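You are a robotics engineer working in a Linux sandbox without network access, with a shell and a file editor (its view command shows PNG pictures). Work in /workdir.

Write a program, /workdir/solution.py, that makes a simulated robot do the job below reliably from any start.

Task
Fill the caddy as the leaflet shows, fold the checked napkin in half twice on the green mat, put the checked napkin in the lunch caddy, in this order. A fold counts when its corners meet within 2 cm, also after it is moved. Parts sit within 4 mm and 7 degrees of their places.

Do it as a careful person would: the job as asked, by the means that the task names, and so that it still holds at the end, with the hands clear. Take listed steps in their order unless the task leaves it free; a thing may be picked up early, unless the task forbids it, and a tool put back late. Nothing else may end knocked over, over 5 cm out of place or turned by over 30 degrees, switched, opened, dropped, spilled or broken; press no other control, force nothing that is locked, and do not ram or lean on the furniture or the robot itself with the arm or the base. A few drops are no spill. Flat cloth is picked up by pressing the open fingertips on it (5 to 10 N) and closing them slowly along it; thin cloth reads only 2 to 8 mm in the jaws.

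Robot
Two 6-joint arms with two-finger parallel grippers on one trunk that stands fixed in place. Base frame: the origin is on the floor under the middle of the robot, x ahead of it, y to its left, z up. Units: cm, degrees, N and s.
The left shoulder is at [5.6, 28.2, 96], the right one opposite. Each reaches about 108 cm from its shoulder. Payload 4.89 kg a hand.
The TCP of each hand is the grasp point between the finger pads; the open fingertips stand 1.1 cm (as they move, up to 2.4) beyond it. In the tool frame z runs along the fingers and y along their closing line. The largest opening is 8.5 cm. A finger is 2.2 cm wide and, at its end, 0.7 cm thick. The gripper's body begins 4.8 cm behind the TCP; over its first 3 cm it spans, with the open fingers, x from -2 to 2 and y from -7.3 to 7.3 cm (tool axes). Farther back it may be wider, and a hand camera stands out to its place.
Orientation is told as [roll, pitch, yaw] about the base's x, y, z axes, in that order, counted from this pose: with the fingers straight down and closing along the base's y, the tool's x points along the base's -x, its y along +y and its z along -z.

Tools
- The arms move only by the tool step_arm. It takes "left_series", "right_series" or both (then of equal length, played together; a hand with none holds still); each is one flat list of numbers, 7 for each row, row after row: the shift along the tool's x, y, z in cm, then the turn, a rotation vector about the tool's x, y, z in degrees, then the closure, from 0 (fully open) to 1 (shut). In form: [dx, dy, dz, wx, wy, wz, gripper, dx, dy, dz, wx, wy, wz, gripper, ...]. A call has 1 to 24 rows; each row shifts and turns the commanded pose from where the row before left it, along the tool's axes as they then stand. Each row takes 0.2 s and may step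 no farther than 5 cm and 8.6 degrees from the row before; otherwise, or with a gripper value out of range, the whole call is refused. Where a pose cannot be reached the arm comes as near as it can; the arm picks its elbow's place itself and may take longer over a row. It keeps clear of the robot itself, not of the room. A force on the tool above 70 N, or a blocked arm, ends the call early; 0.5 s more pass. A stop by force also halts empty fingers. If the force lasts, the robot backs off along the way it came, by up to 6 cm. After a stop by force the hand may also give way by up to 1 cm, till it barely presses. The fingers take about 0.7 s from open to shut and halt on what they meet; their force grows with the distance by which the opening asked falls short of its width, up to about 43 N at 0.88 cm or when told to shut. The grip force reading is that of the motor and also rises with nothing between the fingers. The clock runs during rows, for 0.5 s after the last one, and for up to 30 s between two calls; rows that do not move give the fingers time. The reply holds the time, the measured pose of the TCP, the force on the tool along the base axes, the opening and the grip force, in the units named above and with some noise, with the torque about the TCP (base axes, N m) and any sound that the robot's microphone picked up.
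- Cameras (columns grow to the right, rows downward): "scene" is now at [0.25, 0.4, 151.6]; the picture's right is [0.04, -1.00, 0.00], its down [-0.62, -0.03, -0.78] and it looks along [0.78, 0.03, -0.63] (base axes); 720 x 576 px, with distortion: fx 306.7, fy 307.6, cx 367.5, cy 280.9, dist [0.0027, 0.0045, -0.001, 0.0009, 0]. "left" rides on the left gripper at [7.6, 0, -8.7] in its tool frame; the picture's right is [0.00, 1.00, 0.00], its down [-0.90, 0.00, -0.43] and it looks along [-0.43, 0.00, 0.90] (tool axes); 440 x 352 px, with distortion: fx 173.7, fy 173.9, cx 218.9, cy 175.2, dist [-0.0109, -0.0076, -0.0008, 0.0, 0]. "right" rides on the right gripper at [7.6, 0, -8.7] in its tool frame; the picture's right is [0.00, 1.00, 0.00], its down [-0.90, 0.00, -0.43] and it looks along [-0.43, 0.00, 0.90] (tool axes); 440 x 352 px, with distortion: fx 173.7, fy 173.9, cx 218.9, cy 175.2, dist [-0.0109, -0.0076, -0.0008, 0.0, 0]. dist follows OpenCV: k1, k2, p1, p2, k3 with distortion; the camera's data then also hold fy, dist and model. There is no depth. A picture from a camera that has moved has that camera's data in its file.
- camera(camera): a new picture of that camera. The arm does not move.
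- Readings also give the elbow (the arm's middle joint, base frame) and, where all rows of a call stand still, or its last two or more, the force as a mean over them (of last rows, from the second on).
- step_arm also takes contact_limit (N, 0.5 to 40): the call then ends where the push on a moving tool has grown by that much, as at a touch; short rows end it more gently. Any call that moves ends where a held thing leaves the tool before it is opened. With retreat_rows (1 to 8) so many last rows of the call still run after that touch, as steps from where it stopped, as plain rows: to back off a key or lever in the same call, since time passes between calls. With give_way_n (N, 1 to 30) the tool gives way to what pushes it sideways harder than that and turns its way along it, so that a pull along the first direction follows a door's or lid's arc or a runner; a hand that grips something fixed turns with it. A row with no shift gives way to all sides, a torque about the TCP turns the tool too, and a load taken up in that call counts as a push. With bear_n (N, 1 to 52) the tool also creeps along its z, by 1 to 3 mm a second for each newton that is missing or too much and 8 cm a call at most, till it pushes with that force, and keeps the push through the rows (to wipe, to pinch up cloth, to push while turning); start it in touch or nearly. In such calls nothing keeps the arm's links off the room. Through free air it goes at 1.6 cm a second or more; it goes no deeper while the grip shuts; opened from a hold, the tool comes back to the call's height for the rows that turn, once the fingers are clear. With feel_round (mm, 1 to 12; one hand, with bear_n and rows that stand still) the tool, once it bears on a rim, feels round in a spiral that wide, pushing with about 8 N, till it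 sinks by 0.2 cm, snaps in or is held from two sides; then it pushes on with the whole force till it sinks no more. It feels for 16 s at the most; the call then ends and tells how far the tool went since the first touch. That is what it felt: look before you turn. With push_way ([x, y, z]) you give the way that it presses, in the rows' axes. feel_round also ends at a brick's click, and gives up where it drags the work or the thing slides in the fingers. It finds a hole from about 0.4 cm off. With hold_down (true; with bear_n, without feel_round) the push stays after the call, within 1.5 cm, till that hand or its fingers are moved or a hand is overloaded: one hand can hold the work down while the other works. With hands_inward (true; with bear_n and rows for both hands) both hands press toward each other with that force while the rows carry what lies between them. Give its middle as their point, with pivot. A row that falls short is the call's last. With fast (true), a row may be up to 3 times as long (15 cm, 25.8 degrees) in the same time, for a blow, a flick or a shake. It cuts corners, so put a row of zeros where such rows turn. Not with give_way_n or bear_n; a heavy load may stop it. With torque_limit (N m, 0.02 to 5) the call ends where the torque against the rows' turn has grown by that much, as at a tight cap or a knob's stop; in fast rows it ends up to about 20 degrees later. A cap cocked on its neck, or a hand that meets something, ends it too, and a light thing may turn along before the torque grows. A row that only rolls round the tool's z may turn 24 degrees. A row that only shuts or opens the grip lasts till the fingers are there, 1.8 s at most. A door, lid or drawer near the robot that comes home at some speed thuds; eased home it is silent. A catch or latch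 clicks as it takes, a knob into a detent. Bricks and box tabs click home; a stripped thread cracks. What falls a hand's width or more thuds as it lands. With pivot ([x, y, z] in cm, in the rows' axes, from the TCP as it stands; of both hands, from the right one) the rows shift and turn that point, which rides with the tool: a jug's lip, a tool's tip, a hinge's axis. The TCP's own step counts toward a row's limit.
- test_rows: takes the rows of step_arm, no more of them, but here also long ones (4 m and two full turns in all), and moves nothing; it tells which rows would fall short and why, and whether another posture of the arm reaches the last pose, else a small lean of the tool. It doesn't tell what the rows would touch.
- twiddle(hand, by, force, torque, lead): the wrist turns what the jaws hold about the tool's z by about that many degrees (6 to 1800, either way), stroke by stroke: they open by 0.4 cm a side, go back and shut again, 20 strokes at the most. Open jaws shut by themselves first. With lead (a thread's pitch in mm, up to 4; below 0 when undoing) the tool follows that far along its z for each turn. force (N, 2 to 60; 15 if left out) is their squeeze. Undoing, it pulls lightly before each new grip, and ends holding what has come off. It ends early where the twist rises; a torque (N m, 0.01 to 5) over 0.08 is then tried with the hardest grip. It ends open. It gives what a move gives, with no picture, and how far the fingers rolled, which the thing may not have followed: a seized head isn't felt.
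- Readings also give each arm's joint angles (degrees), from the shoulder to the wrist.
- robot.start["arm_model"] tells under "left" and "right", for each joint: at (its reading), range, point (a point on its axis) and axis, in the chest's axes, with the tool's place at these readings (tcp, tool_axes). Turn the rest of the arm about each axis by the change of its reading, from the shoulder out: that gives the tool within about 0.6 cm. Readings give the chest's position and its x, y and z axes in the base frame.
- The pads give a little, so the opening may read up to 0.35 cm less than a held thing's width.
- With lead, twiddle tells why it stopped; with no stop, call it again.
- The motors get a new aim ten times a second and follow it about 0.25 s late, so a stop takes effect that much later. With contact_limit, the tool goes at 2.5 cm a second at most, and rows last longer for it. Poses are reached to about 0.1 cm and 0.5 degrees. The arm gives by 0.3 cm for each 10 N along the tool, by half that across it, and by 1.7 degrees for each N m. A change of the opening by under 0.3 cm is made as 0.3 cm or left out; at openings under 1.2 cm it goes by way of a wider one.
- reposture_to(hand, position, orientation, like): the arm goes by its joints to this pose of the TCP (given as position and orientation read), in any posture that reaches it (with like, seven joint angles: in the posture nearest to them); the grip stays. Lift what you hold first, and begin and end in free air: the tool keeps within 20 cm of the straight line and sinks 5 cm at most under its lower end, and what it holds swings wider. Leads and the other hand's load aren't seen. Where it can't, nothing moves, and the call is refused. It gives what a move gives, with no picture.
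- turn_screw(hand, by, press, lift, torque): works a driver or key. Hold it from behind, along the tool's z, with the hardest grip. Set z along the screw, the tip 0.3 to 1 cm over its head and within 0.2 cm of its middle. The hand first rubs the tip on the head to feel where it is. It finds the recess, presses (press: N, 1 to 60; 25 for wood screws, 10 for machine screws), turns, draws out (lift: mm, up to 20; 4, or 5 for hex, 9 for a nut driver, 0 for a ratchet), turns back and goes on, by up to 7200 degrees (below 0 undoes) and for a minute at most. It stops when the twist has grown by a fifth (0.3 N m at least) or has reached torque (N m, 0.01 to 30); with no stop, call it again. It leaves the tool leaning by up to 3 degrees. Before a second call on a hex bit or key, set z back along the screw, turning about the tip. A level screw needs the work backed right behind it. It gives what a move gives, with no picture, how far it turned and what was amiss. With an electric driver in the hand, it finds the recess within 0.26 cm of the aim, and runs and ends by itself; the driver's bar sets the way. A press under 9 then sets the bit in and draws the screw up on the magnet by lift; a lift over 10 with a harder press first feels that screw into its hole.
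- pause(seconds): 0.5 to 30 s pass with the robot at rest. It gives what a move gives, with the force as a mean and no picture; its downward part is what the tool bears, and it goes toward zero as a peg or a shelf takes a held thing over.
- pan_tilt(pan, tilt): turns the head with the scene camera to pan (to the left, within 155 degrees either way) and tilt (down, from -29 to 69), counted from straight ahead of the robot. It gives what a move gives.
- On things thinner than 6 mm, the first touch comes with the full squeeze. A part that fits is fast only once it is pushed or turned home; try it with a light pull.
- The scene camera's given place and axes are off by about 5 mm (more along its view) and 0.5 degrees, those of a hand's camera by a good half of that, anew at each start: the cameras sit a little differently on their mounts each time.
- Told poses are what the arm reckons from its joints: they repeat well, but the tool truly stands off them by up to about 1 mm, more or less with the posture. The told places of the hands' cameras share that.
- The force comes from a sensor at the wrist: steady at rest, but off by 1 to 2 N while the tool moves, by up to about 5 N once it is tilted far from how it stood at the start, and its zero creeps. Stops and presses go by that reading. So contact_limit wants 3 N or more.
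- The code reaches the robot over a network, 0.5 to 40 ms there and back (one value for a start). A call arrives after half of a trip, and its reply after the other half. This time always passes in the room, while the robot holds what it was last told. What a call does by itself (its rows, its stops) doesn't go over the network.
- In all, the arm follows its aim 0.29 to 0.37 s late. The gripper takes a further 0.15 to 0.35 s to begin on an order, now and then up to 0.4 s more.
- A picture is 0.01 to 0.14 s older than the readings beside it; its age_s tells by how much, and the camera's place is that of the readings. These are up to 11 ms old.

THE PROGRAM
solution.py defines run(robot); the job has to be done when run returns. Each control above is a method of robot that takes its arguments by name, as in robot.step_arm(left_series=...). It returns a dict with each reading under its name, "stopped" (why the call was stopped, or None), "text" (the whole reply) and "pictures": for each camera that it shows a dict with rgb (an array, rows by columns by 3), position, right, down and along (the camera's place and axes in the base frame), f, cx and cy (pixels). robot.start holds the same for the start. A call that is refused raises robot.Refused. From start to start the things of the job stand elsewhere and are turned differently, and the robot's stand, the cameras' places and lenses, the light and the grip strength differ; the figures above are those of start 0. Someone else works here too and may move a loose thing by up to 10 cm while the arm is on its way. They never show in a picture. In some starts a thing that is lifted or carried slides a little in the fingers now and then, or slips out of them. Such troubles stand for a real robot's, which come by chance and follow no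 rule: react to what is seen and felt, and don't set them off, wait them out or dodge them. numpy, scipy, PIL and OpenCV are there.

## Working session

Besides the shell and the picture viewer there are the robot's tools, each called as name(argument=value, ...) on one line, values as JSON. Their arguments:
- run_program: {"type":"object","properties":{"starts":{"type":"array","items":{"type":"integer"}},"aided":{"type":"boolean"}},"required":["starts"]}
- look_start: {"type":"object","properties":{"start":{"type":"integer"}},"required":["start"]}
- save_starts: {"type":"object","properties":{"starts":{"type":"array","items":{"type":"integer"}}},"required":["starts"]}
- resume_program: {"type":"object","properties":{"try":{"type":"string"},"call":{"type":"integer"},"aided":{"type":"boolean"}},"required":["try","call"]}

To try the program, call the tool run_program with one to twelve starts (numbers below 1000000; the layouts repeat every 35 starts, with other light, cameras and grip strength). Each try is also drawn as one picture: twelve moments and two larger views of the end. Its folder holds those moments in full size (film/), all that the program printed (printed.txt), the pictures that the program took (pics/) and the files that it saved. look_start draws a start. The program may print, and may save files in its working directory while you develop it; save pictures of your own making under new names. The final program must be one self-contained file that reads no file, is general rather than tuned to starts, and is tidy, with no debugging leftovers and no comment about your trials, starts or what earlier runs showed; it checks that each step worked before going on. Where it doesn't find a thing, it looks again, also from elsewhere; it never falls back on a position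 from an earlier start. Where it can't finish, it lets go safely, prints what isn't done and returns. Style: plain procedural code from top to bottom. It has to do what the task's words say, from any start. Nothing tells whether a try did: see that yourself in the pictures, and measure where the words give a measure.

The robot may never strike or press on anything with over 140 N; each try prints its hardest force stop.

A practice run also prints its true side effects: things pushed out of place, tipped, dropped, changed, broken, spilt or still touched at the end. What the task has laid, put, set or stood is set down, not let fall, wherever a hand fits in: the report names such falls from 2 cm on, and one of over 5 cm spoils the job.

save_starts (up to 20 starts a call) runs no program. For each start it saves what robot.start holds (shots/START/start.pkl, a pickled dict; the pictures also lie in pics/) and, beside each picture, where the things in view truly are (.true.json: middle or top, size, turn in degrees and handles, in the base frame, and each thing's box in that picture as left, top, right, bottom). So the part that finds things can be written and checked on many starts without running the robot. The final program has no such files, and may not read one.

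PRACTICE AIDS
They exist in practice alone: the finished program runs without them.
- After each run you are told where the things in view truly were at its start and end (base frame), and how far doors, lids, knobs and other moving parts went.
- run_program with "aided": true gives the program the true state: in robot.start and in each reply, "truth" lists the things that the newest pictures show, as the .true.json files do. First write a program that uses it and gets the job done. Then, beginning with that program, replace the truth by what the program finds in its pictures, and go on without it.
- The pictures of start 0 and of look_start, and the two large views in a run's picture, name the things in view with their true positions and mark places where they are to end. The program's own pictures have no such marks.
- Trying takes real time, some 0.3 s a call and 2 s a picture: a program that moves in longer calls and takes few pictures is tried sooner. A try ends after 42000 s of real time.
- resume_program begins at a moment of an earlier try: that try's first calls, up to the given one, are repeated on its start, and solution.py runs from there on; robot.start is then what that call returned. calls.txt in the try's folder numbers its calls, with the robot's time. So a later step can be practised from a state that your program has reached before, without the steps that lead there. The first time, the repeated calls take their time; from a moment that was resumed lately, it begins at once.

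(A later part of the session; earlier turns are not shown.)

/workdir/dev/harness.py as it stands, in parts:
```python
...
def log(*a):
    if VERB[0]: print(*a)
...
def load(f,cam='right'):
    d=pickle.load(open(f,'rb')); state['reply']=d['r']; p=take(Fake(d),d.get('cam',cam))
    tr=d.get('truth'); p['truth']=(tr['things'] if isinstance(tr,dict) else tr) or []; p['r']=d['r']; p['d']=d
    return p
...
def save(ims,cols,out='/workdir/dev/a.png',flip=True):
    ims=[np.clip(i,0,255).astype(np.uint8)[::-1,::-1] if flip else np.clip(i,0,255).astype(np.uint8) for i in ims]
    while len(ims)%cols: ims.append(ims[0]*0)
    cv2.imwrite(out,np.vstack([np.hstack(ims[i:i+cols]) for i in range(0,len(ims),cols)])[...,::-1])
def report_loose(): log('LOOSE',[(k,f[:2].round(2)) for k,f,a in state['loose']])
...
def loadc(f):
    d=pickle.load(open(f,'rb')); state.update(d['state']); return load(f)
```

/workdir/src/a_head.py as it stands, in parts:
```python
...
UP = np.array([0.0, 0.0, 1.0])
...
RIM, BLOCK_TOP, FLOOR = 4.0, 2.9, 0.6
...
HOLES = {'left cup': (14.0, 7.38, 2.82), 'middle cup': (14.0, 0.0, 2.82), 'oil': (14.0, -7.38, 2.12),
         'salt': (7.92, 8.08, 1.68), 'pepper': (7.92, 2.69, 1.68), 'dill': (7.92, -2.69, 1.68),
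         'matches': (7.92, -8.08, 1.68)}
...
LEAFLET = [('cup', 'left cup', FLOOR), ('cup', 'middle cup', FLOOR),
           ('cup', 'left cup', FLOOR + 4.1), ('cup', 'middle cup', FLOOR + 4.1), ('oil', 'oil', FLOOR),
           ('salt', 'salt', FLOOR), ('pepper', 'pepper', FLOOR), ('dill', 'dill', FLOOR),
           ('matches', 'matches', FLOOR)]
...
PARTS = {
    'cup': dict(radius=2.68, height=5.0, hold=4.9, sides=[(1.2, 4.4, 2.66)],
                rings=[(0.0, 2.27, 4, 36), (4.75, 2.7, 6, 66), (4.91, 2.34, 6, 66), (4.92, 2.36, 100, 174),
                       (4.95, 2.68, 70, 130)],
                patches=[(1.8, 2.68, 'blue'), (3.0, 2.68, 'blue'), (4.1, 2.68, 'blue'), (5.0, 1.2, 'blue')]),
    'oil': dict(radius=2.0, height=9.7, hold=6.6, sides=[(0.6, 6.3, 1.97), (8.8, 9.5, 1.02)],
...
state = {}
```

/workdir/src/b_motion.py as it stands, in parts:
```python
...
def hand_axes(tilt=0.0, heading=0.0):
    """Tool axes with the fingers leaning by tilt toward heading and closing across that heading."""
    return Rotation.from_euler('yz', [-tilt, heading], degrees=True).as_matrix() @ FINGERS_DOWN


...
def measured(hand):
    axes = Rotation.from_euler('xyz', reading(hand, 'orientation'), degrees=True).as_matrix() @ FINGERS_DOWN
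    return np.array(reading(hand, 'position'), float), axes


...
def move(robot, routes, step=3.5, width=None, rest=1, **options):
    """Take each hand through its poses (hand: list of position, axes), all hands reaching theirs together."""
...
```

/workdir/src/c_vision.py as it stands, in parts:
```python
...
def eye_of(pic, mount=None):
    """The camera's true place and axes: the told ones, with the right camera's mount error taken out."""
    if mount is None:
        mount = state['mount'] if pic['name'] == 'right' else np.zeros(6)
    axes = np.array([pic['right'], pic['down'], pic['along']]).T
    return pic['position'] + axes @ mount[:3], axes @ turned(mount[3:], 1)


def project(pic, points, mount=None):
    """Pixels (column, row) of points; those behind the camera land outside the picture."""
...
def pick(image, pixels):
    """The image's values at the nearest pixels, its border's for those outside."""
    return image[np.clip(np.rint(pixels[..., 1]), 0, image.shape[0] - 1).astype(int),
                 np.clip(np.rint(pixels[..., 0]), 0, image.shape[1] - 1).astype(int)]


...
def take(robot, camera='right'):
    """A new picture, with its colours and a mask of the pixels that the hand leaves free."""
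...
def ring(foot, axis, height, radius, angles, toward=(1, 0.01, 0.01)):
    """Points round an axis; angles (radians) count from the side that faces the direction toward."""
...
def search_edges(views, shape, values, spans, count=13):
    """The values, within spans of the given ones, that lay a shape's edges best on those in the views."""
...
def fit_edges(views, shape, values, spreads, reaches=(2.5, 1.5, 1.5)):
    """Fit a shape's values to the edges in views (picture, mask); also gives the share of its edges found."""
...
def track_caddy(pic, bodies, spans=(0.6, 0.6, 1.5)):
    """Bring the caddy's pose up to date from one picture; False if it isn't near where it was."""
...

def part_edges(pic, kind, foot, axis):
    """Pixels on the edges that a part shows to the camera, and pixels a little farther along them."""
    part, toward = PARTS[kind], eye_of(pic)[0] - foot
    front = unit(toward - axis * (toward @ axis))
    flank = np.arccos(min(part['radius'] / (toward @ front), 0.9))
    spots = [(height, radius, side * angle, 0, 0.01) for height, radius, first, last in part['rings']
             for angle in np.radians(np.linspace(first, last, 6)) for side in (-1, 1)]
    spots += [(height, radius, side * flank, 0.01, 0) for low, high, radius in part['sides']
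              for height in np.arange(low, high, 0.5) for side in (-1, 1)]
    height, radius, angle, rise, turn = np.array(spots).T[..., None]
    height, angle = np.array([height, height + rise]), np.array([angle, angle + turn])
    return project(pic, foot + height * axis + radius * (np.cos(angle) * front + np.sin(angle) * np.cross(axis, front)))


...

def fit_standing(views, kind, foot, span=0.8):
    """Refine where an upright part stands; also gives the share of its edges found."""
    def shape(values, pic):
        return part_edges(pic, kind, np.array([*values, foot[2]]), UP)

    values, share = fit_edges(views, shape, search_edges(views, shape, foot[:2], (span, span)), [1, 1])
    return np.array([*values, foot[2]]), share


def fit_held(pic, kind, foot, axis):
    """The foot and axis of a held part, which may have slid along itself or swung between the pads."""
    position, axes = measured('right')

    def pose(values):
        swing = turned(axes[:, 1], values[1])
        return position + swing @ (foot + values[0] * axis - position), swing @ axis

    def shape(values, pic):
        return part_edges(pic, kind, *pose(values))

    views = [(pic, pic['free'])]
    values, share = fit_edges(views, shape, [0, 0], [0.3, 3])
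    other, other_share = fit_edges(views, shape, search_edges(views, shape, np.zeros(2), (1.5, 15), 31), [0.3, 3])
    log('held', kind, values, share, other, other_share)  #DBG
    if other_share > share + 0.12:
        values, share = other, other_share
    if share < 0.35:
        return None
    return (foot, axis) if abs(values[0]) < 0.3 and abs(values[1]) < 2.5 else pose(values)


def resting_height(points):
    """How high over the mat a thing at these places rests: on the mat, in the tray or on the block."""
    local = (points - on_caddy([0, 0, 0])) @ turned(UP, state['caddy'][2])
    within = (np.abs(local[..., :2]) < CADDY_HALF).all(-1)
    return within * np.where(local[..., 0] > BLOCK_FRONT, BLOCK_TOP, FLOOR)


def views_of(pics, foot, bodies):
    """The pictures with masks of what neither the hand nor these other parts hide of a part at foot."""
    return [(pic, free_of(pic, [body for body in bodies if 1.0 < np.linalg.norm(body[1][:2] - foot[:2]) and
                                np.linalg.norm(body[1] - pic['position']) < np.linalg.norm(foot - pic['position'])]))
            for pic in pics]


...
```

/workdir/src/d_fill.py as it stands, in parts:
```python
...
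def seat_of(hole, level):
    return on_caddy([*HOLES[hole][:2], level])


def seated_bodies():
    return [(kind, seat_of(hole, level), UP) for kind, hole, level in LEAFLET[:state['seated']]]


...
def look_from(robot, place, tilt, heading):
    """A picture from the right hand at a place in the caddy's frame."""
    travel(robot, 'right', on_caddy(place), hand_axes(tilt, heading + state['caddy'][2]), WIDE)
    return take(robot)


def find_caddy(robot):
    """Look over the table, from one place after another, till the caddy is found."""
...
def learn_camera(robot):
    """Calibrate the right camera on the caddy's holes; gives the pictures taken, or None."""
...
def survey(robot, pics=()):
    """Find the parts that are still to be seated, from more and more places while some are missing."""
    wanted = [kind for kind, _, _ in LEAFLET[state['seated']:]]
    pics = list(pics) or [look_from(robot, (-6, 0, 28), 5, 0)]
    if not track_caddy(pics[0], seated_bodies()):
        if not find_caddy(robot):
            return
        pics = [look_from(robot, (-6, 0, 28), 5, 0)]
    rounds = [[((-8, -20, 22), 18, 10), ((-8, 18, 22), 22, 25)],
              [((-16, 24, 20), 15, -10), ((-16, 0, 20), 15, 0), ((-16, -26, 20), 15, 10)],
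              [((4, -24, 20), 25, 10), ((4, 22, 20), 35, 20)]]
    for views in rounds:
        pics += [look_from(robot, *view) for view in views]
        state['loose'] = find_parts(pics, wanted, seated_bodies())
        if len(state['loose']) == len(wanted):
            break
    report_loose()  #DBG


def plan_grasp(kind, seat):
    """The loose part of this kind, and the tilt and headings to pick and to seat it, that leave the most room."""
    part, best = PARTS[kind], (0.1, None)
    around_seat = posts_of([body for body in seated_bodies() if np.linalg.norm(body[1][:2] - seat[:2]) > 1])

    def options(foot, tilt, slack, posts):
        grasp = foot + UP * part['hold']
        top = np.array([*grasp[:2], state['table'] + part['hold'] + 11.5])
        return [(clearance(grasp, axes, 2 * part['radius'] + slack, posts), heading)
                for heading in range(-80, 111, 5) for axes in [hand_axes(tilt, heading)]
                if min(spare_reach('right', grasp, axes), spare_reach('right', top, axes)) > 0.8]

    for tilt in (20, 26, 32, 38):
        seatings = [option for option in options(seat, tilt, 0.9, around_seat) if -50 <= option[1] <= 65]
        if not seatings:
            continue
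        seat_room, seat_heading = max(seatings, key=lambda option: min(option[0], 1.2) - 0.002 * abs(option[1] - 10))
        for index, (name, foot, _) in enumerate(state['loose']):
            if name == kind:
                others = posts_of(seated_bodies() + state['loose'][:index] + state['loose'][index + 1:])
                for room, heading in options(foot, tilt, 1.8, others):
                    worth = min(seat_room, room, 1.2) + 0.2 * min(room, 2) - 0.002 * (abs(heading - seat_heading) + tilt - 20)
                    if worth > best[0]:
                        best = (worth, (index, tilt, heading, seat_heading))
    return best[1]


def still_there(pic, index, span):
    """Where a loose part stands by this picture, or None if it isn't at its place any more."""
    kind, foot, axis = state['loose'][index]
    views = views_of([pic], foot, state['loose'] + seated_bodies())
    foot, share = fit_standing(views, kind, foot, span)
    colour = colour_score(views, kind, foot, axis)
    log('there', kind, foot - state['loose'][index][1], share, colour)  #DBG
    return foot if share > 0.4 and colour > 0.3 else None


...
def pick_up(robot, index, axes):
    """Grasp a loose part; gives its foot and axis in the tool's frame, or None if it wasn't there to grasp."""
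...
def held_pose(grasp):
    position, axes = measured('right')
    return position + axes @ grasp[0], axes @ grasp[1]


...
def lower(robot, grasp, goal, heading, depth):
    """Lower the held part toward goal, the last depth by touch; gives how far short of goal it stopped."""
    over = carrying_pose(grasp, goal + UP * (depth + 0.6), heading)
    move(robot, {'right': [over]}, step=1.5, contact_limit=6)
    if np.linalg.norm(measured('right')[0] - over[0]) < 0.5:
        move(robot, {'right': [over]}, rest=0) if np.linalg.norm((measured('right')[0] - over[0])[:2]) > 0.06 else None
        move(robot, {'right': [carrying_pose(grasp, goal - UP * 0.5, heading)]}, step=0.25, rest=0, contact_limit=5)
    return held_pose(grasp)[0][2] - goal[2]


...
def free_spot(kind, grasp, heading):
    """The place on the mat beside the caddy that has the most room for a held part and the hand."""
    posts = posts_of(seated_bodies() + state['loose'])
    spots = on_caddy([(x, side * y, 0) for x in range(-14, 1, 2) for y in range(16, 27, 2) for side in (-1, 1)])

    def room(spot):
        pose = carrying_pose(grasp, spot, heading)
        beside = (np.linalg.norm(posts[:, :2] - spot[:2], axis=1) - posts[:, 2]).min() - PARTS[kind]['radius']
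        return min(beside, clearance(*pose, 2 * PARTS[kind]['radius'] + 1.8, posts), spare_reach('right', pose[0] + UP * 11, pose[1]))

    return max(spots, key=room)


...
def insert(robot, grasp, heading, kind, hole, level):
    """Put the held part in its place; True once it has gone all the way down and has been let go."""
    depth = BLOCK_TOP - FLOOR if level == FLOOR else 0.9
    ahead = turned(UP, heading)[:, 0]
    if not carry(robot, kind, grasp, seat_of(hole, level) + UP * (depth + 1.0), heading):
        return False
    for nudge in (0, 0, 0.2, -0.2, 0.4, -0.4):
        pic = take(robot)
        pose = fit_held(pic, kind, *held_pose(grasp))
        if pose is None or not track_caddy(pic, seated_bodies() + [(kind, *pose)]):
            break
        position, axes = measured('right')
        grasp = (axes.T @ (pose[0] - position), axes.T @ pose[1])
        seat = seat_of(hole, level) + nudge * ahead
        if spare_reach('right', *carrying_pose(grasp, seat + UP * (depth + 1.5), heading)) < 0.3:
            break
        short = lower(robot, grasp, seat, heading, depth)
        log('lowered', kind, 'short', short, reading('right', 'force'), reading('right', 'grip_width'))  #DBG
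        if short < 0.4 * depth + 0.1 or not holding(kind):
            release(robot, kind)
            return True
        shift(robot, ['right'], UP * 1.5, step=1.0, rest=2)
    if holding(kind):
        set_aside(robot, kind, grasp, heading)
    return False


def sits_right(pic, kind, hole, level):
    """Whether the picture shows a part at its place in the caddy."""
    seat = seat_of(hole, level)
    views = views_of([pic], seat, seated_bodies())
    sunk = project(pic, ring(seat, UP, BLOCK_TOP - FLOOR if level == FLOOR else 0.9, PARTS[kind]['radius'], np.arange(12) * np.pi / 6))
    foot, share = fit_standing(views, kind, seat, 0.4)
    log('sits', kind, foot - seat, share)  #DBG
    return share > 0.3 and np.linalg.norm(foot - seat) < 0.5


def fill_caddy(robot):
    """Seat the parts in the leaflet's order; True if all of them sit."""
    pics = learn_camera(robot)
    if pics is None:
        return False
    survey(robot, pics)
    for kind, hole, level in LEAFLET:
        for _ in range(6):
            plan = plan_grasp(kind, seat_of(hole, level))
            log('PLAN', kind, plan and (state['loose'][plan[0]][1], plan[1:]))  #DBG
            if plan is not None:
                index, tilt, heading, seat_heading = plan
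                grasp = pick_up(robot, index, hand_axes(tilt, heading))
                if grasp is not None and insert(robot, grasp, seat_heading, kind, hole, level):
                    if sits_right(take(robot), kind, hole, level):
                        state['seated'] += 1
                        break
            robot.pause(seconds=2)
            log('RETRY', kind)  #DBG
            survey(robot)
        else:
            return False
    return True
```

```bash
cd /workdir; cat dev/x_cloth.py dev/x_run.py dev/x_pinch.py
```

```text
def napkin(robot, cam='scene', name=None):
    tr = snap(robot, cam, name)['truth']
    tr = tr['things'] if isinstance(tr, dict) else tr
    for t in tr:
        if t['name'] == 'checked napkin':
            c = np.array(t['own_corners']); d = lambda i, j: round(float(np.linalg.norm(c[i] - c[j])), 1)
            print('  napkin', name, t['own_corners'], 'top', t['top_z'], 'open', t['lies_open'], 'pairs', d(0, 3), d(1, 2), 'all', max(d(i, j) for i in range(4) for j in range(4)))
            return np.array(t['own_corners'])

def together(robot, stops, step=3.0, width=None, rest=1, **options):
    ways = {h: path(h, s, step, width) for h, s in stops.items()}
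    n = max(len(w) for w in ways.values()) + rest
    return play(robot, {h: w + w[-1:] * (n - len(w)) for h, w in ways.items()}, **options)

def pinch(robot, hand, xy, axes, width=4.0, force=7, rows=6, z=74.0, last=1.4, tag=None):
    tip = lambda h: np.r_[xy, z + h] - axes[:, 2] * tip_depth(width)
    move(robot, hand, [(tip(6), axes)], width=width)
    move(robot, hand, [(tip(0.8), axes)], step=2)
    move(robot, hand, [(tip(-0.6), axes)], step=0.15, rest=0, contact_limit=4); dbg('touch', hand)
    p, A = state['aim'][hand]
    play(robot, {hand: [(p, A, closure(width))] * 2 + [(p, A, closure(w)) for w in np.linspace(width, last, rows + 1)[1:]] + [(p, A, 1.0)] * 2}, bear_n=force); dbg('pinched', hand)

def touch(robot, hand, xy, axes, width, z=74.0):
    tip = lambda h: np.r_[xy, z + h] - axes[:, 2] * tip_depth(width)
    move(robot, hand, [(tip(6), axes), (tip(0.8), axes)], width=width, step=3)
    move(robot, hand, [(tip(-0.6), axes)], step=0.15, rest=0, contact_limit=4); dbg('touch', hand)

def gather(robot, hands, width, force=7, rows=6, last=1.4):
    ways = {}
    for h in hands:
        p, A = state['aim'][h]
        ways[h] = [(p, A, closure(width))] * 2 + [(p, A, closure(w)) for w in np.linspace(width, last, rows + 1)[1:]] + [(p, A, 1.0)] * 2
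    play(robot, ways, bear_n=force)
    for h in hands: dbg('pinched', h)

def lay(robot, tips, way, hang, lean=40, lean0=0, extra=3.0, z=74.0, low=1.2, n=16):
    """tips: hand -> (x, y) where the fingertips end."""
    way = np.r_[way, 0.0]
    axis = np.cross(way, UP)
    ways = {}
    for h, xy in tips.items():
        A = state['aim'][h][1]
        stops = []
        for t in np.linspace(0, 1, n + 1):
            B = Rot.from_rotvec(axis * np.radians(-lean0 - (lean - lean0) * t)).as_matrix() @ A
            tip = np.r_[xy, z + low] - way * (hang + extra) * (1 - t) + UP * (hang + 0.7 - low) * (1 - t)
            stops.append((tip - B[:, 2] * 2.4, B))
        ways[h] = stops
    together(robot, {h: s[:1] for h, s in ways.items()}, step=1.5, rest=3)
    together(robot, {h: s[1:] for h, s in ways.items()}, step=1.5, rest=1)
    for h in tips: dbg('laid', h)

def let_go(robot, hands, way):
    way = np.r_[way, 0.0]
    play(robot, {h: [(*state['aim'][h], closure(1.6))] * 2 for h in hands})
    together(robot, {h: [(state['aim'][h][0] + way * 2.5 + UP * 1.0, None), (state['aim'][h][0] + way * 4 + UP * 8, None)] for h in hands}, step=1.2)

def lay2(robot, tips, way, hang, lean=40, lean0=15, extra=7.0, z=74.0, low=1.2, n=18, tag=None):
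    """tips: hand -> (x, y) where the fingertips end."""
    way = np.r_[way, 0.0]
    axis = np.cross(way, UP)
    ways = {}
    for h, xy in tips.items():
        A = state['aim'][h][1]
        stops = []
        for t in np.linspace(0, 1, n + 1):
            B = Rot.from_rotvec(axis * np.radians(-lean0 - (lean - lean0) * t)).as_matrix() @ A
            tip = np.r_[xy, z + low] - way * (hang + extra) * (1 - t) + UP * (hang + 0.7 - low) * (1 - t)
            stops.append((tip - B[:, 2] * 2.4, B))
        print('reach', h, min(reach_left(h, *s) for s in stops))
        ways[h] = stops
    sync(robot, {h: s[0] for h, s in ways.items()}, step=1.5, rest=2)
    together(robot, {h: s[1:] for h, s in ways.items()}, step=2.5, rest=1)
    for h in tips: dbg('laid', h)

def sync(robot, goals, step=1.5, rest=1):
    n = max(len(path(h, [g], step)) for h, g in goals.items())
    ways = {}
    for h, (q, Q) in goals.items():
        p, A = state['aim'][h]
        w = Rot.from_matrix(A.T @ Q).as_rotvec()
        ways[h] = [(p + (q - p) * t, A @ Rot.from_rotvec(w * t).as_matrix(), state['grip'][h]) for t in np.r_[np.arange(1, n + 1) / n, [1] * rest]]
    return play(robot, ways)

def spots(robot, cam, name):
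    """Corners of the red and white outline seen by a hand camera, on the mat."""
    pic = robot.camera(camera=cam)['pictures'][cam]
    X, Y = np.meshgrid(np.arange(58, 100, 0.1), np.arange(0, 42, 0.1), indexing='ij')
    d = np.stack([X, Y, X * 0 + 74.4], -1) - pic['position']
    u = pic['cx'] + pic['f'] * (d @ pic['right']) / (d @ pic['along']); v = pic['cy'] + pic['fy'] * (d @ pic['down']) / (d @ pic['along'])
    im = cv2.remap(pic['rgb'], u.astype(np.float32), v.astype(np.float32), cv2.INTER_LINEAR).astype(float)
    m = ((im[..., 0] > im[..., 1] * 1.0) & (im[..., 0] > 70)).astype(np.uint8)
    m = cv2.morphologyEx(m, cv2.MORPH_CLOSE, np.ones((5, 5))); m = cv2.morphologyEx(m, cv2.MORPH_OPEN, np.ones((15, 15)))
    n, lab, st, _ = cv2.connectedComponentsWithStats(m)
    m = lab == 1 + st[1:, 4].argmax()
    box = cv2.boxPoints(cv2.minAreaRect(np.c_[X[m], Y[m]].astype(np.float32)))
    print('  box', name, np.round(box, 1).tolist())
    return box.astype(float)

def look(robot, centre, name, back=13, z=96):
    move(robot, 'right', [reachable('right', [centre[0] - back * 0.35, centre[1] - back * 0.3, z], 18, 50)], width=8.5, rest=2)
    return napkin(robot, 'right', name)

def halve(robot, ml, mr, W, splay, end_x, tag, extra):
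    u = (ml - mr) / np.linalg.norm(ml - mr)
    hd = np.degrees(np.arctan2(u[1], u[0]))
    L, R = aim_axes(splay[0], hd - 180), aim_axes(splay[1], hd)
    ml, mr = ml - 1.8 * u, mr + 1.8 * u
    move(robot, 'right', [(np.r_[mr - 3 * u, 84], R)], width=W)
    move(robot, 'left', [(np.r_[ml + 3 * u, 84], L)], width=W)
    touch(robot, 'left', ml, L, W); touch(robot, 'right', mr, R, W)
    gather(robot, ['left', 'right'], W, rows=5)
    napkin(robot, 'right', tag + 'p')
    lean = Rot.from_rotvec(np.radians(-20) * np.r_[u, 0]).as_matrix()
    sync(robot, {h: (state['aim'][h][0] + UP * 14.5, lean @ state['aim'][h][1]) for h in ('left', 'right')}, rest=2)
    napkin(robot, 'right', tag + 'h')
    return ml, mr

def run(robot):
    begin(robot)
    cad = fill(robot)
    if cad is None: return
    cx, cy = cad[:2]
    move(robot, 'left', [reachable('left', [88, cy + 42, 98], 20, 0)], rest=2)
    c = napkin(robot, 'left', 'n0')
    e = (c[0] - c[1])[:2]; yaw = np.degrees(np.arctan2(e[1], e[0])) - 90
    m = (c[0] + c[1])[:2] / 2; m += (c.mean(0)[:2] - m) / 15 * 2.5
    touch(robot, 'left', m, aim_axes(0, yaw), 8.5)
    napkin(robot, 'left', 'n1')
    p = state['aim']['left'][0]
    move(robot, 'left', [([cx - 15, cy + 31, p[2]], aim_axes())], step=1.5, bear_n=5)
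    p = state['aim']['left'][0]
    move(robot, 'left', [(p + [0, 0, 8], None), ([70, cy + 58, 92], aim_axes(0, -90))])
    c = look(robot, [cx - 2.5, cy + 31], 'n2')
    ml, mr = halve(robot, (c[0] + c[3])[:2] / 2, (c[1] + c[2])[:2] / 2, 4.5, (0, 12), 0, 'n3', 0)
    lay2(robot, {'left': [cx - 13, ml[1]], 'right': [cx - 13, mr[1]]}, [-1, 0], 13.2, lean=20, lean0=0, extra=5)
    let_go(robot, ['left', 'right'], [-1, 0])
    move(robot, 'left', [([70, cy + 58, 92], aim_axes(0, -90))], width=8.5)
    c = look(robot, [cx - 8, cy + 31], 'n4')
    move(robot, 'right', [([66, cy + 4, 92], aim_axes(10, 80))])
    touch(robot, 'left', c.mean(0)[:2] - [7, 0], aim_axes(), 8.5)
    p = state['aim']['left'][0]
    move(robot, 'left', [([cx - 2.5, cy + 28, p[2]], aim_axes(0, -90))], step=1.5, bear_n=5)
    p = state['aim']['left'][0]
    move(robot, 'left', [(p + [0, 0, 8], None), ([70, cy + 58, 92], aim_axes(0, -90))])
    c = look(robot, [cx - 2.5, cy + 28], 'n5')
    e = ((c[0] + c[3]) - (c[1] + c[2]))[:2]; e /= np.linalg.norm(e)
    mr = c.mean(0)[:2] + e * 0.3
    ml, mr = halve(robot, mr + np.array([-e[1], e[0]]) * 14.4, mr, 4.5, (12, 12), 0, 'n6', 0)
    lay2(robot, {'left': [cx - 13, ml[1]], 'right': [cx - 13, mr[1]]}, [-1, 0], 13.2, lean=20, lean0=0, extra=7)
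    let_go(robot, ['left', 'right'], [-1, 0])
    move(robot, 'left', [([70, cy + 58, 92], aim_axes(0, -90))], width=8.5)
    c = look(robot, [cx - 8, cy + 28], 'n7')
    mr = c.mean(0)[:2] + [-14.4 + 2.0, 0]
    ml, mr = halve(robot, mr + [0, 14.2], mr, 4.5, (12, 12), 0, 'n8', 0)
    sync(robot, {h: (state['aim'][h][0] + UP * 4, state['aim'][h][1]) for h in ('left', 'right')})
    d = np.r_[np.array([cx, cy]) - (ml + mr) / 2, 0]
    sync(robot, {h: (state['aim'][h][0] + d, state['aim'][h][1]) for h in ('left', 'right')}, step=2.5, rest=2)
    napkin(robot, 'right', 'n9')
    lay2(robot, {'left': [cx - 11.5, cy + 5.3], 'right': [cx - 11.5, cy - 5.3]}, [-1, 0], 12.5, z=74.6, lean=0, lean0=0, extra=1.0)
    napkin(robot, 'right', 'na')
    play(robot, {h: [(*state['aim'][h], closure(1.8))] * 2 for h in ('left', 'right')})
    together(robot, {h: [(state['aim'][h][0] + [-1, 0, 2], None), (state['aim'][h][0] + [-1, 0, 10], None)] for h in ('left', 'right')}, step=1.5)
    move(robot, 'left', [([66, cy + 40, 96], aim_axes(0, -45))], width=8.5)
    look(robot, [cx - 6, cy], 'nb', z=92)

def truth_napkin(robot):
    for t in things(snap(robot, 'scene')):
        if t['name'] == 'checked napkin': return np.array(t['own_corners']), t

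def press(robot, widths, force):
    play(robot, {h: [(*state['aim'][h], closure(w)) for w in widths] for h in ('left', 'right')}, bear_n=force)
    return [state['reply'][h + '_grip_width'] for h in ('left', 'right')]

def run(robot):
    begin(robot)
    trials = TRIALS
    for k, (tilt, W, force, rows, inset, shift) in enumerate(trials):
        c, t = truth_napkin(robot)
        ml, mr = (c[0] + c[3])[:2] / 2, (c[1] + c[2])[:2] / 2
        u = (ml - mr) / np.linalg.norm(ml - mr); v = np.array([u[1], -u[0]])
        hd = np.degrees(np.arctan2(u[1], u[0]))
        A = {'left': aim_axes(tilt, hd - 180), 'right': aim_axes(tilt, hd)}
        xy = {'left': ml - inset * u + shift * v, 'right': mr + inset * u + shift * v}
        low = 1.1 * np.sin(np.radians(tilt))
        at = lambda h, z: (np.r_[xy[h], 74 + z + low] - A[h][:, 2] * tip_depth(W), A[h])
        if k == 0:
            move(robot, 'right', [at('right', 6)], width=W); move(robot, 'left', [at('left', 6)], width=W)
        together(robot, {h: [at(h, 2), at(h, 0.35)] for h in A}, width=W, step=2)
        w = press(robot, [W] * 4 + list(np.linspace(W, 1.4, rows + 1)[1:]) + [0, 0], force)
        st = state['reply']['stopped']
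        c2, t2 = truth_napkin(robot)
        snap(robot, 'right', f'r{k}'); snap(robot, 'left', f'l{k}')
        d = lambda c, i, j: round(float(np.linalg.norm(c[i] - c[j])), 1)
        print(k, (tilt, W, force, rows, inset, shift), 'before', d(c, 0, 3), d(c, 1, 2), t['top_z'], 'W', w, 'after', d(c2, 0, 3), d(c2, 1, 2), t2['top_z'], 'shift', np.round((c2 - c)[:, :2] @ v, 1), st and st[:60])
        press(robot, [1.5] + list(np.linspace(1.5, W + 1.5, 6)), force)
        together(robot, {h: [(state['aim'][h][0] + UP * 2, None)] for h in A})
```

```bash
cd /workdir; cat > dev/t9.py <<'E'
exec(open('/workdir/dev/harness.py').read())
ims=[]
for f in ['100/c137','101/c192','104/c125','11/c142','102/c123','103/c136']:
    p=loadc(f'/workdir/runs/015_start{f}.pkl')
    seat=seat_of('dill',FLOOR)
    c=project(p,seat+UP*4).astype(int)
    k=5
    big=cv2.resize(p['rgb'],None,fx=k,fy=k,interpolation=cv2.INTER_CUBIC)
    for u in part_edges(p,'dill',seat,UP)[0]: cv2.circle(big,tuple(((u+.5)*k).astype(int)),2,(255,0,255),-1)
    ims.append(big[(c[1]-40)*k:(c[1]+40)*k,(c[0]-40)*k:(c[0]+40)*k])
save(ims,3)
E
python dev/t9.py
```

```text
(no output)
```

View /workdir/dev/a.png

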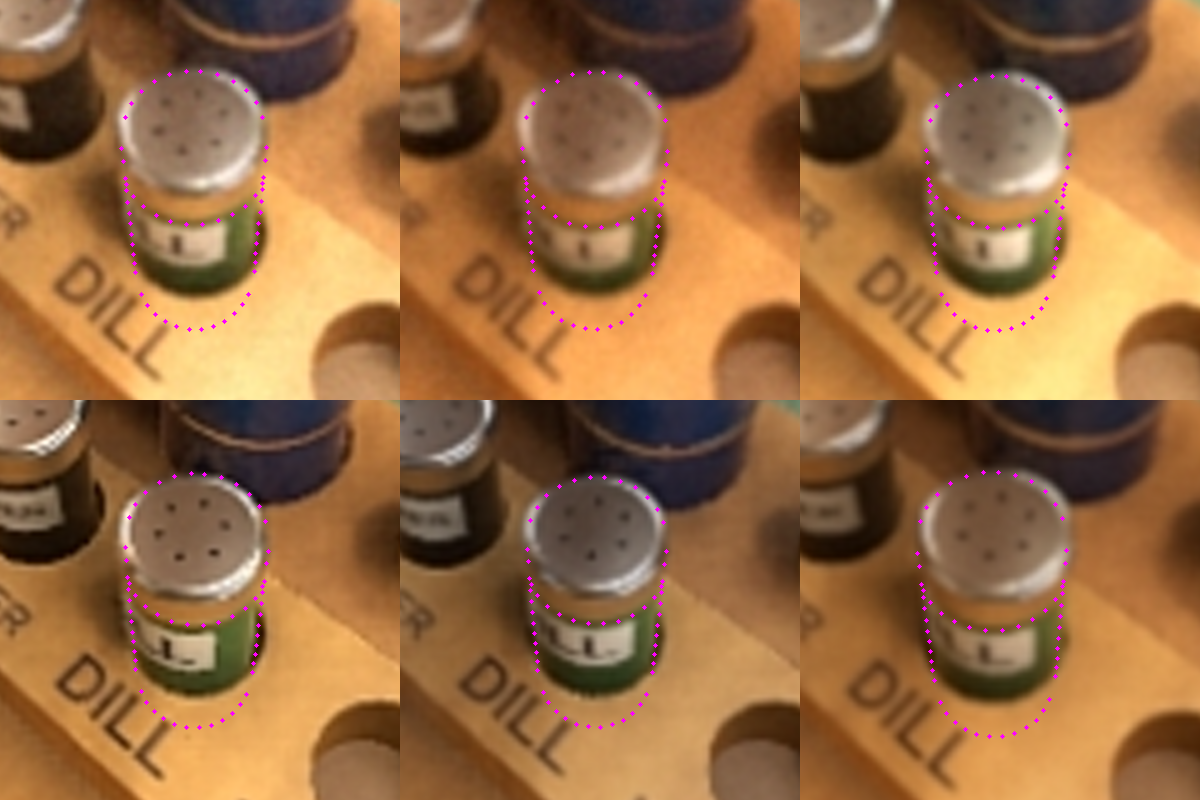

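```bash
cd /workdir; ls shots | wc -l; ls shots/3 shots/3/pics; python - <<'E'
import json,glob,numpy as np
for s in range(0,35,3):
    T={}
    for f in glob.glob(f'shots/{s}/**/*.true.json',recursive=True):
        d=json.load(open(f)); d=d['things'] if isinstance(d,dict) else d
        for t in d:
            c=t.get('centre') or t.get('top')
            if c: T[(t['name'],round(c[0]),round(c[1]))]=c
    cad=[c for k,c in T.items() if 'caddy' in k[0]]
    if not cad: print(s,'no caddy',set(k[0] for k in T)); continue
    c0=np.array(cad[0][:2])
    print(s,c0,' '.join(f"{k[0].split()[0][:3]}({c[0]-c0[0]:.0f},{c[1]-c0[1]:.0f})" for k,c in sorted(T.items()) if any(w in k[0] for w in('cup','shaker','oil','match','napkin'))))
E
grep -h " held " runs/015_start*/log.txt | awk '{k=$4; print k, $0}' | python -c "
import sys,re,collections
D=collections.defaultdict(list)
for l in sys.stdin:
    n=[float(x) for x in re.findall(r'-?\d+\.\d*',l.split('held')[1])]
    D[l.split()[0]].append(n)
import numpy as np
np.set_printoptions(precision=2,suppress=True,linewidth=200)
for k,v in D.items():
    v=np.array(v); print(k,len(v),'share',np.sort(v[:,2])[[0,1,len(v)//2,-1]],'slide',np.abs(v[:,0]).max(),'swing',np.abs(v[:,1]).max(),'other-share max',(v[:,5]-v[:,2]).max())
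"; grep -h "STOP\|HEARD" runs/015_start*/log.txt | cut -c1-200
```

```text
35
shots/3:
pics
start.pkl

shots/3/pics:
000_left.json
000_left.png
000_left.true.json
000_right.json
000_right.png
000_right.true.json
000_scene.json
000_scene.png
000_scene.true.json
0 [ 74.2 -13. ] che(18,42) dil(5,24) ena(-4,-18) ena(-4,26) ena(1,17) ena(6,-27) mat(-5,-24) oil(5,-19) pep(15,17) sal(-8,16)
3 [ 74.2 -18. ] che(22,38) dil(3,24) ena(-7,27) ena(-4,-18) ena(4,-26) ena(8,17) mat(-3,-25) oil(4,-18) pep(16,19) sal(-6,20)
6 [74.2 -8. ] che(18,42) dil(5,24) ena(-5,-18) ena(-2,25) ena(4,17) ena(9,-26) mat(-3,-25) oil(8,-16) pep(10,16) sal(-8,15)
9 [ 74.2 -13. ] che(18,42) dil(6,22) ena(-2,-18) ena(-3,28) ena(4,16) ena(10,-24) mat(-5,-26) oil(8,-16) pep(15,15) sal(-6,16)
12 [ 74.2 -23. ] che(18,42) dil(5,22) ena(-6,27) ena(-4,-18) ena(7,16) ena(7,-26) mat(-7,-27) oil(10,-18) pep(15,17) sal(-1,18)
15 [ 74.2 -13. ] che(18,42) dil(5,24) ena(-7,-19) ena(-6,26) ena(6,-26) ena(8,16) mat(-2,-27) oil(5,-19) pep(14,16) sal(-4,17)
18 [74.2 -3. ] che(18,42) dil(3,25) ena(-6,24) ena(-3,-16) ena(5,17) ena(6,-26) mat(-2,-27) oil(5,-17) pep(15,18) sal(-2,15)
21 [ 74.2 -13. ] che(18,42) dil(3,25) ena(-6,-20) ena(-5,27) ena(4,17) ena(7,-25) mat(-3,-27) oil(7,-18) pep(14,18) sal(-8,16)
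24 [ 79.2 -18. ] che(18,42) dil(3,24) ena(-5,28) ena(-5,-20) ena(4,-26) ena(4,17) mat(-3,-27) oil(10,-19) pep(14,17) sal(-4,18)
27 [ 74.2 -13. ] che(18,42) dil(4,24) ena(-7,-17) ena(-3,28) ena(3,-27) ena(4,16) mat(-5,-26) oil(3,-16) pep(15,16) sal(-4,20)
30 [ 74.2 -13. ] che(18,42) dil(5,23) ena(-7,-16) ena(-3,24) ena(4,16) ena(5,-27) mat(-2,-24) oil(6,-18) pep(12,17) sal(-7,17)
33 [ 74.2 -18. ] che(18,42) dil(4,24) ena(-4,27) ena(-2,-20) ena(5,17) ena(7,-25) mat(-5,-26) oil(10,-18) pep(14,17) sal(-4,19)
 23   39.5 STOP stopped in row 6 (right hand): the held thing left the tool; the commanded pose is now the measured one
 64  121.2 STOP stopped in row 8 (right hand): the held thing left the tool; the commanded pose is now the measured one
115  225.1 STOP stopped in row 8 (right hand): the held thing left the tool; the commanded pose is now the measured one
130  254.0 STOP stopped in row 4 (right hand): the held thing left the tool; the commanded pose is now the measured one
 80  146.2 HEARD (heard: thud)
 80  148.0 STOP stopped in row 3 (right hand): the held thing left the tool; the commanded pose is now the measured one
104  185.2 STOP stopped in row 5 (right hand): the held thing left the tool; the commanded pose is now the measured oneTraceback (most recent call last):
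  File "<string>", line 10, in <module>
    v=np.array(v); print(k,len(v),'share',np.sort(v[:,2])[[0,1,len(v)//2,-1]],'slide',np.abs(v[:,0]).max(),'swing',np.abs(v[:,1]).max(),'other-share max',(v[:,5]-v[:,2]).max())
                                                  ~^^^^^
IndexError: index 2 is out of bounds for axis 1 with size 0
```

```bash
cd /workdir; python - <<'E'
import re
s=open('src/c_vision.py').read()
s=s.replace('''def part_edges(pic, kind, foot, axis):
    """Pixels on the edges that a part shows to the camera, and pixels a little farther along them."""''','''def part_edges(pic, kind, foot, axis, sunk=0.0):
    """Pixels on the edges that a part, sunk so deep in a hole, shows, and pixels a little farther along them."""''')
s=s.replace('''    height, radius, angle, rise, turn = np.array(spots).T[..., None]''','''    height, radius, angle, rise, turn = np.array([spot for spot in spots if spot[0] >= sunk]).T[..., None]''')
s=s.replace('''def fit_standing(views, kind, foot, span=0.8):''','''def fit_standing(views, kind, foot, span=0.8, sunk=0.0):''')
s=s.replace('''        return part_edges(pic, kind, np.array([*values, foot[2]]), UP)''','''        return part_edges(pic, kind, np.array([*values, foot[2]]), UP, sunk)''')
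open('src/c_vision.py','w').write(s)
E
cat > dev/t10.py <<'E'
exec(open('/workdir/dev/harness.py').read())
import re,collections
R=collections.defaultdict(list)
for d in sorted(glob.glob('/workdir/runs/015_start*')):
    for l in open(d+'/log.txt'):
        if ' sits ' in l:
            n=int(l.split()[0]); p=loadc(f'{d}/c{n:03d}.pkl'); k=state['seated']
            for tag,j in (('yes',k),('next',k+1)):
                if j>8: continue
                kind,hole,level=LEAFLET[j]; seat=seat_of(hole,level)
                views=views_of([p],seat,seated_bodies())
                sunk=BLOCK_TOP-FLOOR if level==FLOOR else 0.9
                foot,share=fit_standing(views,kind,seat,0.2,sunk)
                R[(tag,j,kind)].append((np.linalg.norm(foot-seat),share))
            kind,hole,level=LEAFLET[k]; seat=seat_of(hole,level)-UP*(2.3 if level==FLOOR else 0.7)
            foot,share=fit_standing(views_of([p],seat,seated_bodies()),kind,seat,0.2,sunk)
            R[('proud',k,kind)].append((np.linalg.norm(foot-seat),share))
for k in sorted(R): v=np.array(R[k]); print(k,'dist',v[:,0].min().round(2),v[:,0].max().round(2),'share',np.sort(v[:,1]))
E
python dev/t10.py; grep -h " held " runs/015_start*/log.txt | grep -v STOP | sed 's/[][]/ /g' | awk '{k=$4; n[k]++; if(!(k in m)||$7<m[k])m[k]=$7; s[k]+=$7; if($5*$5>a[k])a[k]=$5*$5; if($6*$6>b[k])b[k]=$6*$6; if($10-$7>o[k])o[k]=$10-$7} END{for(k in n)print k,n[k],"min",m[k],"mean",s[k]/n[k],"slide",sqrt(a[k]),"swing",sqrt(b[k]),"other",o[k]}'
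```

```text
('next', 1, 'cup') dist 0.08 0.58 share [0.14 0.21 0.21 0.23 0.23 0.27 0.3  0.36]
('next', 2, 'cup') dist 0.1 0.48 share [0.21 0.26 0.27 0.31 0.34 0.37 0.42 0.42]
('next', 3, 'cup') dist 0.07 0.37 share [0.16 0.24 0.26 0.27 0.27 0.29 0.29 0.4 ]
('next', 4, 'oil') dist 0.1 0.17 share [0.18 0.23 0.25 0.25 0.27 0.3  0.34 0.36]
('next', 5, 'salt') dist 0.09 0.66 share [0.2  0.23 0.3  0.3  0.33 0.35 0.35 0.47]
('next', 6, 'pepper') dist 0.13 0.41 share [0.23 0.23 0.23 0.25 0.3  0.33 0.35 0.35]
('next', 7, 'dill') dist 0.05 0.3 share [0.28 0.28 0.35 0.38 0.4  0.4  0.4  0.47]
('next', 8, 'matches') dist 0.05 0.32 share [0.23 0.23 0.23 0.27 0.27 0.3  0.37 0.37]
('proud', 0, 'cup') dist 0.15 0.26 share [0.27 0.34 0.36 0.38 0.39 0.43 0.48 0.54]
('proud', 1, 'cup') dist 0.15 0.23 share [0.32 0.37 0.39 0.4  0.4  0.42 0.42 0.42]
('proud', 2, 'cup') dist 0.28 0.48 share [0.34 0.37 0.4  0.4  0.4  0.42 0.44 0.47]
('proud', 3, 'cup') dist 0.23 0.51 share [0.34 0.41 0.41 0.45 0.45 0.45 0.45 0.46]
('proud', 4, 'oil') dist 0.08 0.39 share [0.34 0.36 0.36 0.39 0.43 0.48 0.5  0.57]
('proud', 5, 'salt') dist 0.15 0.28 share [0.4  0.4  0.42 0.5  0.5  0.53 0.57 0.6 ]
('proud', 6, 'pepper') dist 0.12 0.48 share [0.47 0.47 0.5  0.5  0.57 0.57 0.6  0.65]
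('proud', 7, 'dill') dist 0.08 0.45 share [0.47 0.47 0.5  0.53 0.53 0.57 0.57 0.6 ]
('proud', 8, 'matches') dist 0.04 0.21 share [0.23 0.3  0.3  0.4  0.47]
('yes', 0, 'cup') dist 0.03 0.14 share [0.75 0.75 0.79 0.82 0.82 0.82 0.84 0.86]
('yes', 1, 'cup') dist 0.06 0.17 share [0.77 0.79 0.8  0.8  0.8  0.82 0.84 0.86]
('yes', 2, 'cup') dist 0.03 0.19 share [0.77 0.77 0.79 0.79 0.81 0.84 0.84 0.84]
('yes', 3, 'cup') dist 0.0 0.18 share [0.76 0.81 0.82 0.84 0.9  0.9  0.95 0.95]
('yes', 4, 'oil') dist 0.03 0.18 share [0.84 0.86 0.86 0.91 0.91 0.93 0.93 0.95]
('yes', 5, 'salt') dist 0.05 0.16 share [0.68 0.7  0.72 0.75 0.78 0.8  0.82 0.88]
('yes', 6, 'pepper') dist 0.02 0.22 share [0.47 0.53 0.55 0.55 0.57 0.57 0.6  0.65]
('yes', 7, 'dill') dist 0.04 0.18 share [0.45 0.45 0.47 0.5  0.53 0.53 0.55 0.62]
('yes', 8, 'matches') dist 0.05 0.12 share [0.67 0.77 0.87 0.9  0.97]
oil 10 min 0.32 mean 0.491 slide 0.09 swing 0.76 other 0.08
matches 5 min 0.59 mean 0.708 slide 0.07 swing 0.55 other 
salt 16 min 0.48 mean 0.64625 slide 0.06 swing 3.48 other 0.16
cup 33 min 0.31 mean 0.56697 slide 0.16 swing 2.45 other 0.1
pepper 8 min 0.60 mean 0.69625 slide 0.06 swing 0.77 other 
dill 8 min 0.46 mean 0.6775 slide 0.05 swing 0.95 other 0.04
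```

```bash
cd /workdir; cat > dev/t10.py <<'E'
exec(open('/workdir/dev/harness.py').read())
import re,collections
R=collections.defaultdict(list)
def col(p,kind,foot,sunk):
    out=[]
    for h,r,c in PARTS[kind]['patches']:
        if h>sunk: out.append(pick(p['colours'][c],project(p,ring(foot,UP,h,r,np.linspace(-.7,.7,7),eye_of(p)[0]-foot))).mean())
    return out
for d in sorted(glob.glob('/workdir/runs/015_start*')):
    for l in open(d+'/log.txt'):
        if ' sits ' in l:
            n=int(l.split()[0]); p=loadc(f'{d}/c{n:03d}.pkl'); k=state['seated']
            for tag,j in (('yes',k),('next',k+1)):
                if j>8: continue
                kind,hole,level=LEAFLET[j]; seat=seat_of(hole,level)
                sunk=BLOCK_TOP-FLOOR if level==FLOOR else 0.9
                R[(j,kind,tag)].append(col(p,kind,seat,sunk))
for k in sorted(R): v=np.array(R[k]); print(k,'min',v.min(0),'max',v.max(0))
E
python dev/t10.py
```

```text
(0, 'cup', 'yes') min [0.   0.   0.86] max [0.49 0.48 1.  ]
(1, 'cup', 'next') min [0. 0. 0.] max [0. 0. 0.]
(1, 'cup', 'yes') min [0. 0. 1.] max [0.01 0.   1.  ]
(2, 'cup', 'next') min [0.56 0.94 0.86 0.  ] max [0.78 1.   0.99 0.01]
(2, 'cup', 'yes') min [0.   0.09 0.31 0.75] max [0.36 0.56 0.44 1.  ]
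(3, 'cup', 'next') min [0.03 0.36 0.41 0.  ] max [0.44 0.98 0.91 0.29]
(3, 'cup', 'yes') min [0.05 0.02 0.02 1.  ] max [0.4  0.47 0.53 1.  ]
(4, 'oil', 'next') min [0. 0. 0.] max [0. 0. 0.]
(4, 'oil', 'yes') min [0.74 0.71 1.  ] max [1.   0.86 1.  ]
(5, 'salt', 'next') min [0. 0.] max [0.   0.01]
(5, 'salt', 'yes') min [0.35 0.91] max [0.88 0.99]
(6, 'pepper', 'next') min [0. 0.] max [0. 0.]
(6, 'pepper', 'yes') min [0.   0.79] max [0.   0.96]
(7, 'dill', 'next') min [0. 0.] max [0.   0.02]
(7, 'dill', 'yes') min [0.   0.41] max [0.01 0.94]
(8, 'matches', 'next') min [0.01 0.45] max [0.1  0.68]
(8, 'matches', 'yes') min [1. 1.] max [1. 1.]
```

```bash
cd /workdir; python - <<'E'
s=open('src/c_vision.py').read()
old=s[s.index("    views = [(pic, pic['free'])]\n    values, share = fit_edges(views, shape, [0, 0]"):s.index("def resting_height")]
new='''    views = [(pic, pic['free'])]
    unmoved = fit_edges(views, shape, [0, 0], [0.01, 0.1])[1]
    fits = [fit_edges(views, shape, start, [0.3, 3])
            for start in ([0, 0], search_edges(views, shape, np.zeros(2), (1.5, 15), 31))]
    values, share = max(fits, key=lambda fit: fit[1])
    log('held', kind, unmoved, values, share)  #DBG
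    return pose(values) if share > max(unmoved + margin, 0.4) else (foot, axis)


'''
s=s.replace(old,new)
s=s.replace('''def fit_held(pic, kind, foot, axis):
    """The foot and axis of a held part, which may have slid along itself or swung between the pads."""''','''def fit_held(pic, kind, foot, axis, margin):
    """The foot and axis of a held part; it has slid or swung between the pads if that fits better by margin."""''')
open('src/c_vision.py','w').write(s)
s=open('src/d_fill.py').read()
s=s.replace('''    for nudge in (0, 0, 0.2, -0.2, 0.4, -0.4):
        pic = take(robot)
        pose = fit_held(pic, kind, *held_pose(grasp))
        if pose is None or not track_caddy(pic, seated_bodies() + [(kind, *pose)]):
            break
''','''    for nudge, margin in ((0, 0.2), (0, 0.05), (0.2, 1), (-0.2, 1), (0.4, 1), (-0.4, 1)):
        pic = take(robot)
        pose = fit_held(pic, kind, *held_pose(grasp), margin)
        if not track_caddy(pic, seated_bodies() + [(kind, *pose)]):
            break
''')
old=s[s.index("def sits_right"):s.index("def fill_caddy")]
new='''def sits_right(pic, kind, hole, level):
    """Whether the picture shows a part at its place in the caddy."""
    seat = seat_of(hole, level)
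    foot, share = fit_standing(views_of([pic], seat, seated_bodies()), kind, seat, 0.2, depth_of(level))
    height, radius, colour = PARTS[kind]['patches'][-1]
    top = ring(seat, UP, height, radius, np.linspace(-0.7, 0.7, 7), pic['position'] - seat)
    coloured = pick(pic['colours'][colour], project(pic, top)).mean()
    log('sits', kind, foot - seat, share, coloured)  #DBG
    return share > 0.38 and coloured > 0.2 and np.linalg.norm(foot - seat) < 0.45


'''
s=s.replace(old,new)
s=s.replace('''def seated_bodies():''','''def depth_of(level):
    """How deep a part whose foot stands so high is sunk in the block, or in the cup under it."""
    return BLOCK_TOP - FLOOR if level == FLOOR else 0.9


def seated_bodies():''')
s=s.replace("    depth = BLOCK_TOP - FLOOR if level == FLOOR else 0.9\n","    depth = depth_of(level)\n")
s=s.replace('''        move(robot, {'right': [over]}, rest=0) if np.linalg.norm((measured('right')[0] - over[0])[:2]) > 0.06 else None
''','''        if np.linalg.norm((measured('right')[0] - over[0])[:2]) > 0.06:
            move(robot, {'right': [over]}, rest=0)
''')
s=s.replace("return foot if share > 0.4 and colour > 0.3 else None","return foot if share > 0.35 and colour > 0.12 and share + colour > 0.7 else None")
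s=s.replace("for y in range(16, 27, 2) for side in (-1, 1)])","for y in (-22, -20, -18, -16, *range(16, 31, 2))])").replace("[(x, side * y, 0) for x in range(-14, 1, 2)","[(x, y, 0) for x in range(-14, 1, 2)")
s=s.replace("- 0.002 * (abs(heading - seat_heading) + tilt - 20)","- 0.002 * abs(heading - seat_heading) - 0.008 * (tilt - 20)")
old=s[s.index("def fill_caddy"):]
new='''def seat_part(robot, kind, hole, level):
    """Pick a part of this kind and put it in its place; True once it is seen to sit there."""
    for _ in range(7):
        plan = plan_grasp(kind, seat_of(hole, level))
        log('PLAN', kind, plan and (state['loose'][plan[0]][1], plan[1:]))  #DBG
        if plan is not None:
            index, tilt, heading, seat_heading = plan
            grasp = pick_up(robot, index, hand_axes(tilt, heading))
            if grasp is not None and insert(robot, grasp, seat_heading, kind, hole, level):
                if sits_right(take(robot), kind, hole, level):
                    return True
        robot.pause(seconds=2)
        log('RETRY', kind)  #DBG
        if kind in survey(robot) and sits_right(look_from(robot, (*HOLES[hole][:2], 18), 25, 10), kind, hole, level):
            return True
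    return False


def fill_caddy(robot):
    """Seat the parts in the leaflet's order; True if all of them sit."""
    pics = learn_camera(robot)
    if pics is None:
        return False
    survey(robot, pics)
    while state['seated'] < len(LEAFLET) and seat_part(robot, *LEAFLET[state['seated']]):
        state['seated'] += 1
    return state['seated'] == len(LEAFLET)
'''
s=s.replace(old,new)
s=s.replace('''    """Find the parts that are still to be seated, from more and more places while some are missing."""''','''    """Find the parts that are still to be seated, from more and more places; gives the kinds that are missing."""''')
s=s.replace('''        if not find_caddy(robot):
            return
''','''        if not find_caddy(robot):
            return []
''')
s=s.replace('''    report_loose()  #DBG
''','''    report_loose()  #DBG
    return [kind for kind in wanted if wanted.count(kind) > [name for name, _, _ in state['loose']].count(kind)]
''')
open('src/d_fill.py','w').write(s)
E
for s in 11 18 102 103 105; do tail -3 runs/015_start$s/calls.txt | cut -c1-100; grep calibrate runs/015_start$s/log.txt; done; grep -h "there" runs/015_start*/log.txt | sed 's/[][]/ /g' | awk '{print $4,$(NF-1),$NF}' | sort -k3 -n | head -12;  grep -h "there" runs/015_start*/log.txt | sed 's/[][]/ /g' | awk '{print $4,$(NF-1),$NF}' | sort -k2 -n | head -5
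```

```text
153 283.1 s step_arm
154 284.9 s step_arm
155 284.9 s camera
 13   17.5 calibrate [ 80.38 -23.1    0.06  74.14   0.25   0.19  -0.21  -0.01   0.27  -0.04] 1.00
183 316.6 s step_arm
184 318.4 s step_arm
185 318.5 s camera
 13   16.6 calibrate [80.53 -3.14  0.03 74.19 -0.11 -0.05  0.2   0.14  0.09  0.17] 0.99
134 248.5 s step_arm
135 250.4 s step_arm
136 250.4 s camera
 13   18.1 calibrate [ 85.41 -18.12   0.12  74.03   0.23  -0.    -0.62   0.04   0.39  -0.08] 1.00
147 264.8 s step_arm
148 266.7 s step_arm
149 266.7 s camera
 13   17.9 calibrate [ 80.55 -18.09   0.03  73.91  -0.18  -0.2    0.48   0.04  -0.    -0.28] 1.00
138 250.9 s step_arm
139 252.8 s step_arm
140 252.8 s camera
 13   16.8 calibrate [ 80.44 -13.18  -0.01  73.87   0.18   0.06   0.21  -0.54   0.23  -0.15] 0.99
salt 0.52 0.29
salt 0.45 0.32
salt 0.47 0.36
pepper 0.52 0.44
pepper 0.58 0.44
salt 0.62 0.47
cup 0.64 0.53
pepper 0.57 0.53
pepper 0.57 0.55
pepper 0.60 0.58
pepper 0.82 0.61
cup 0.82 0.63
salt 0.45 0.32
salt 0.47 0.36
salt 0.47 0.94
salt 0.48 0.95
cup 0.50 1.00
```

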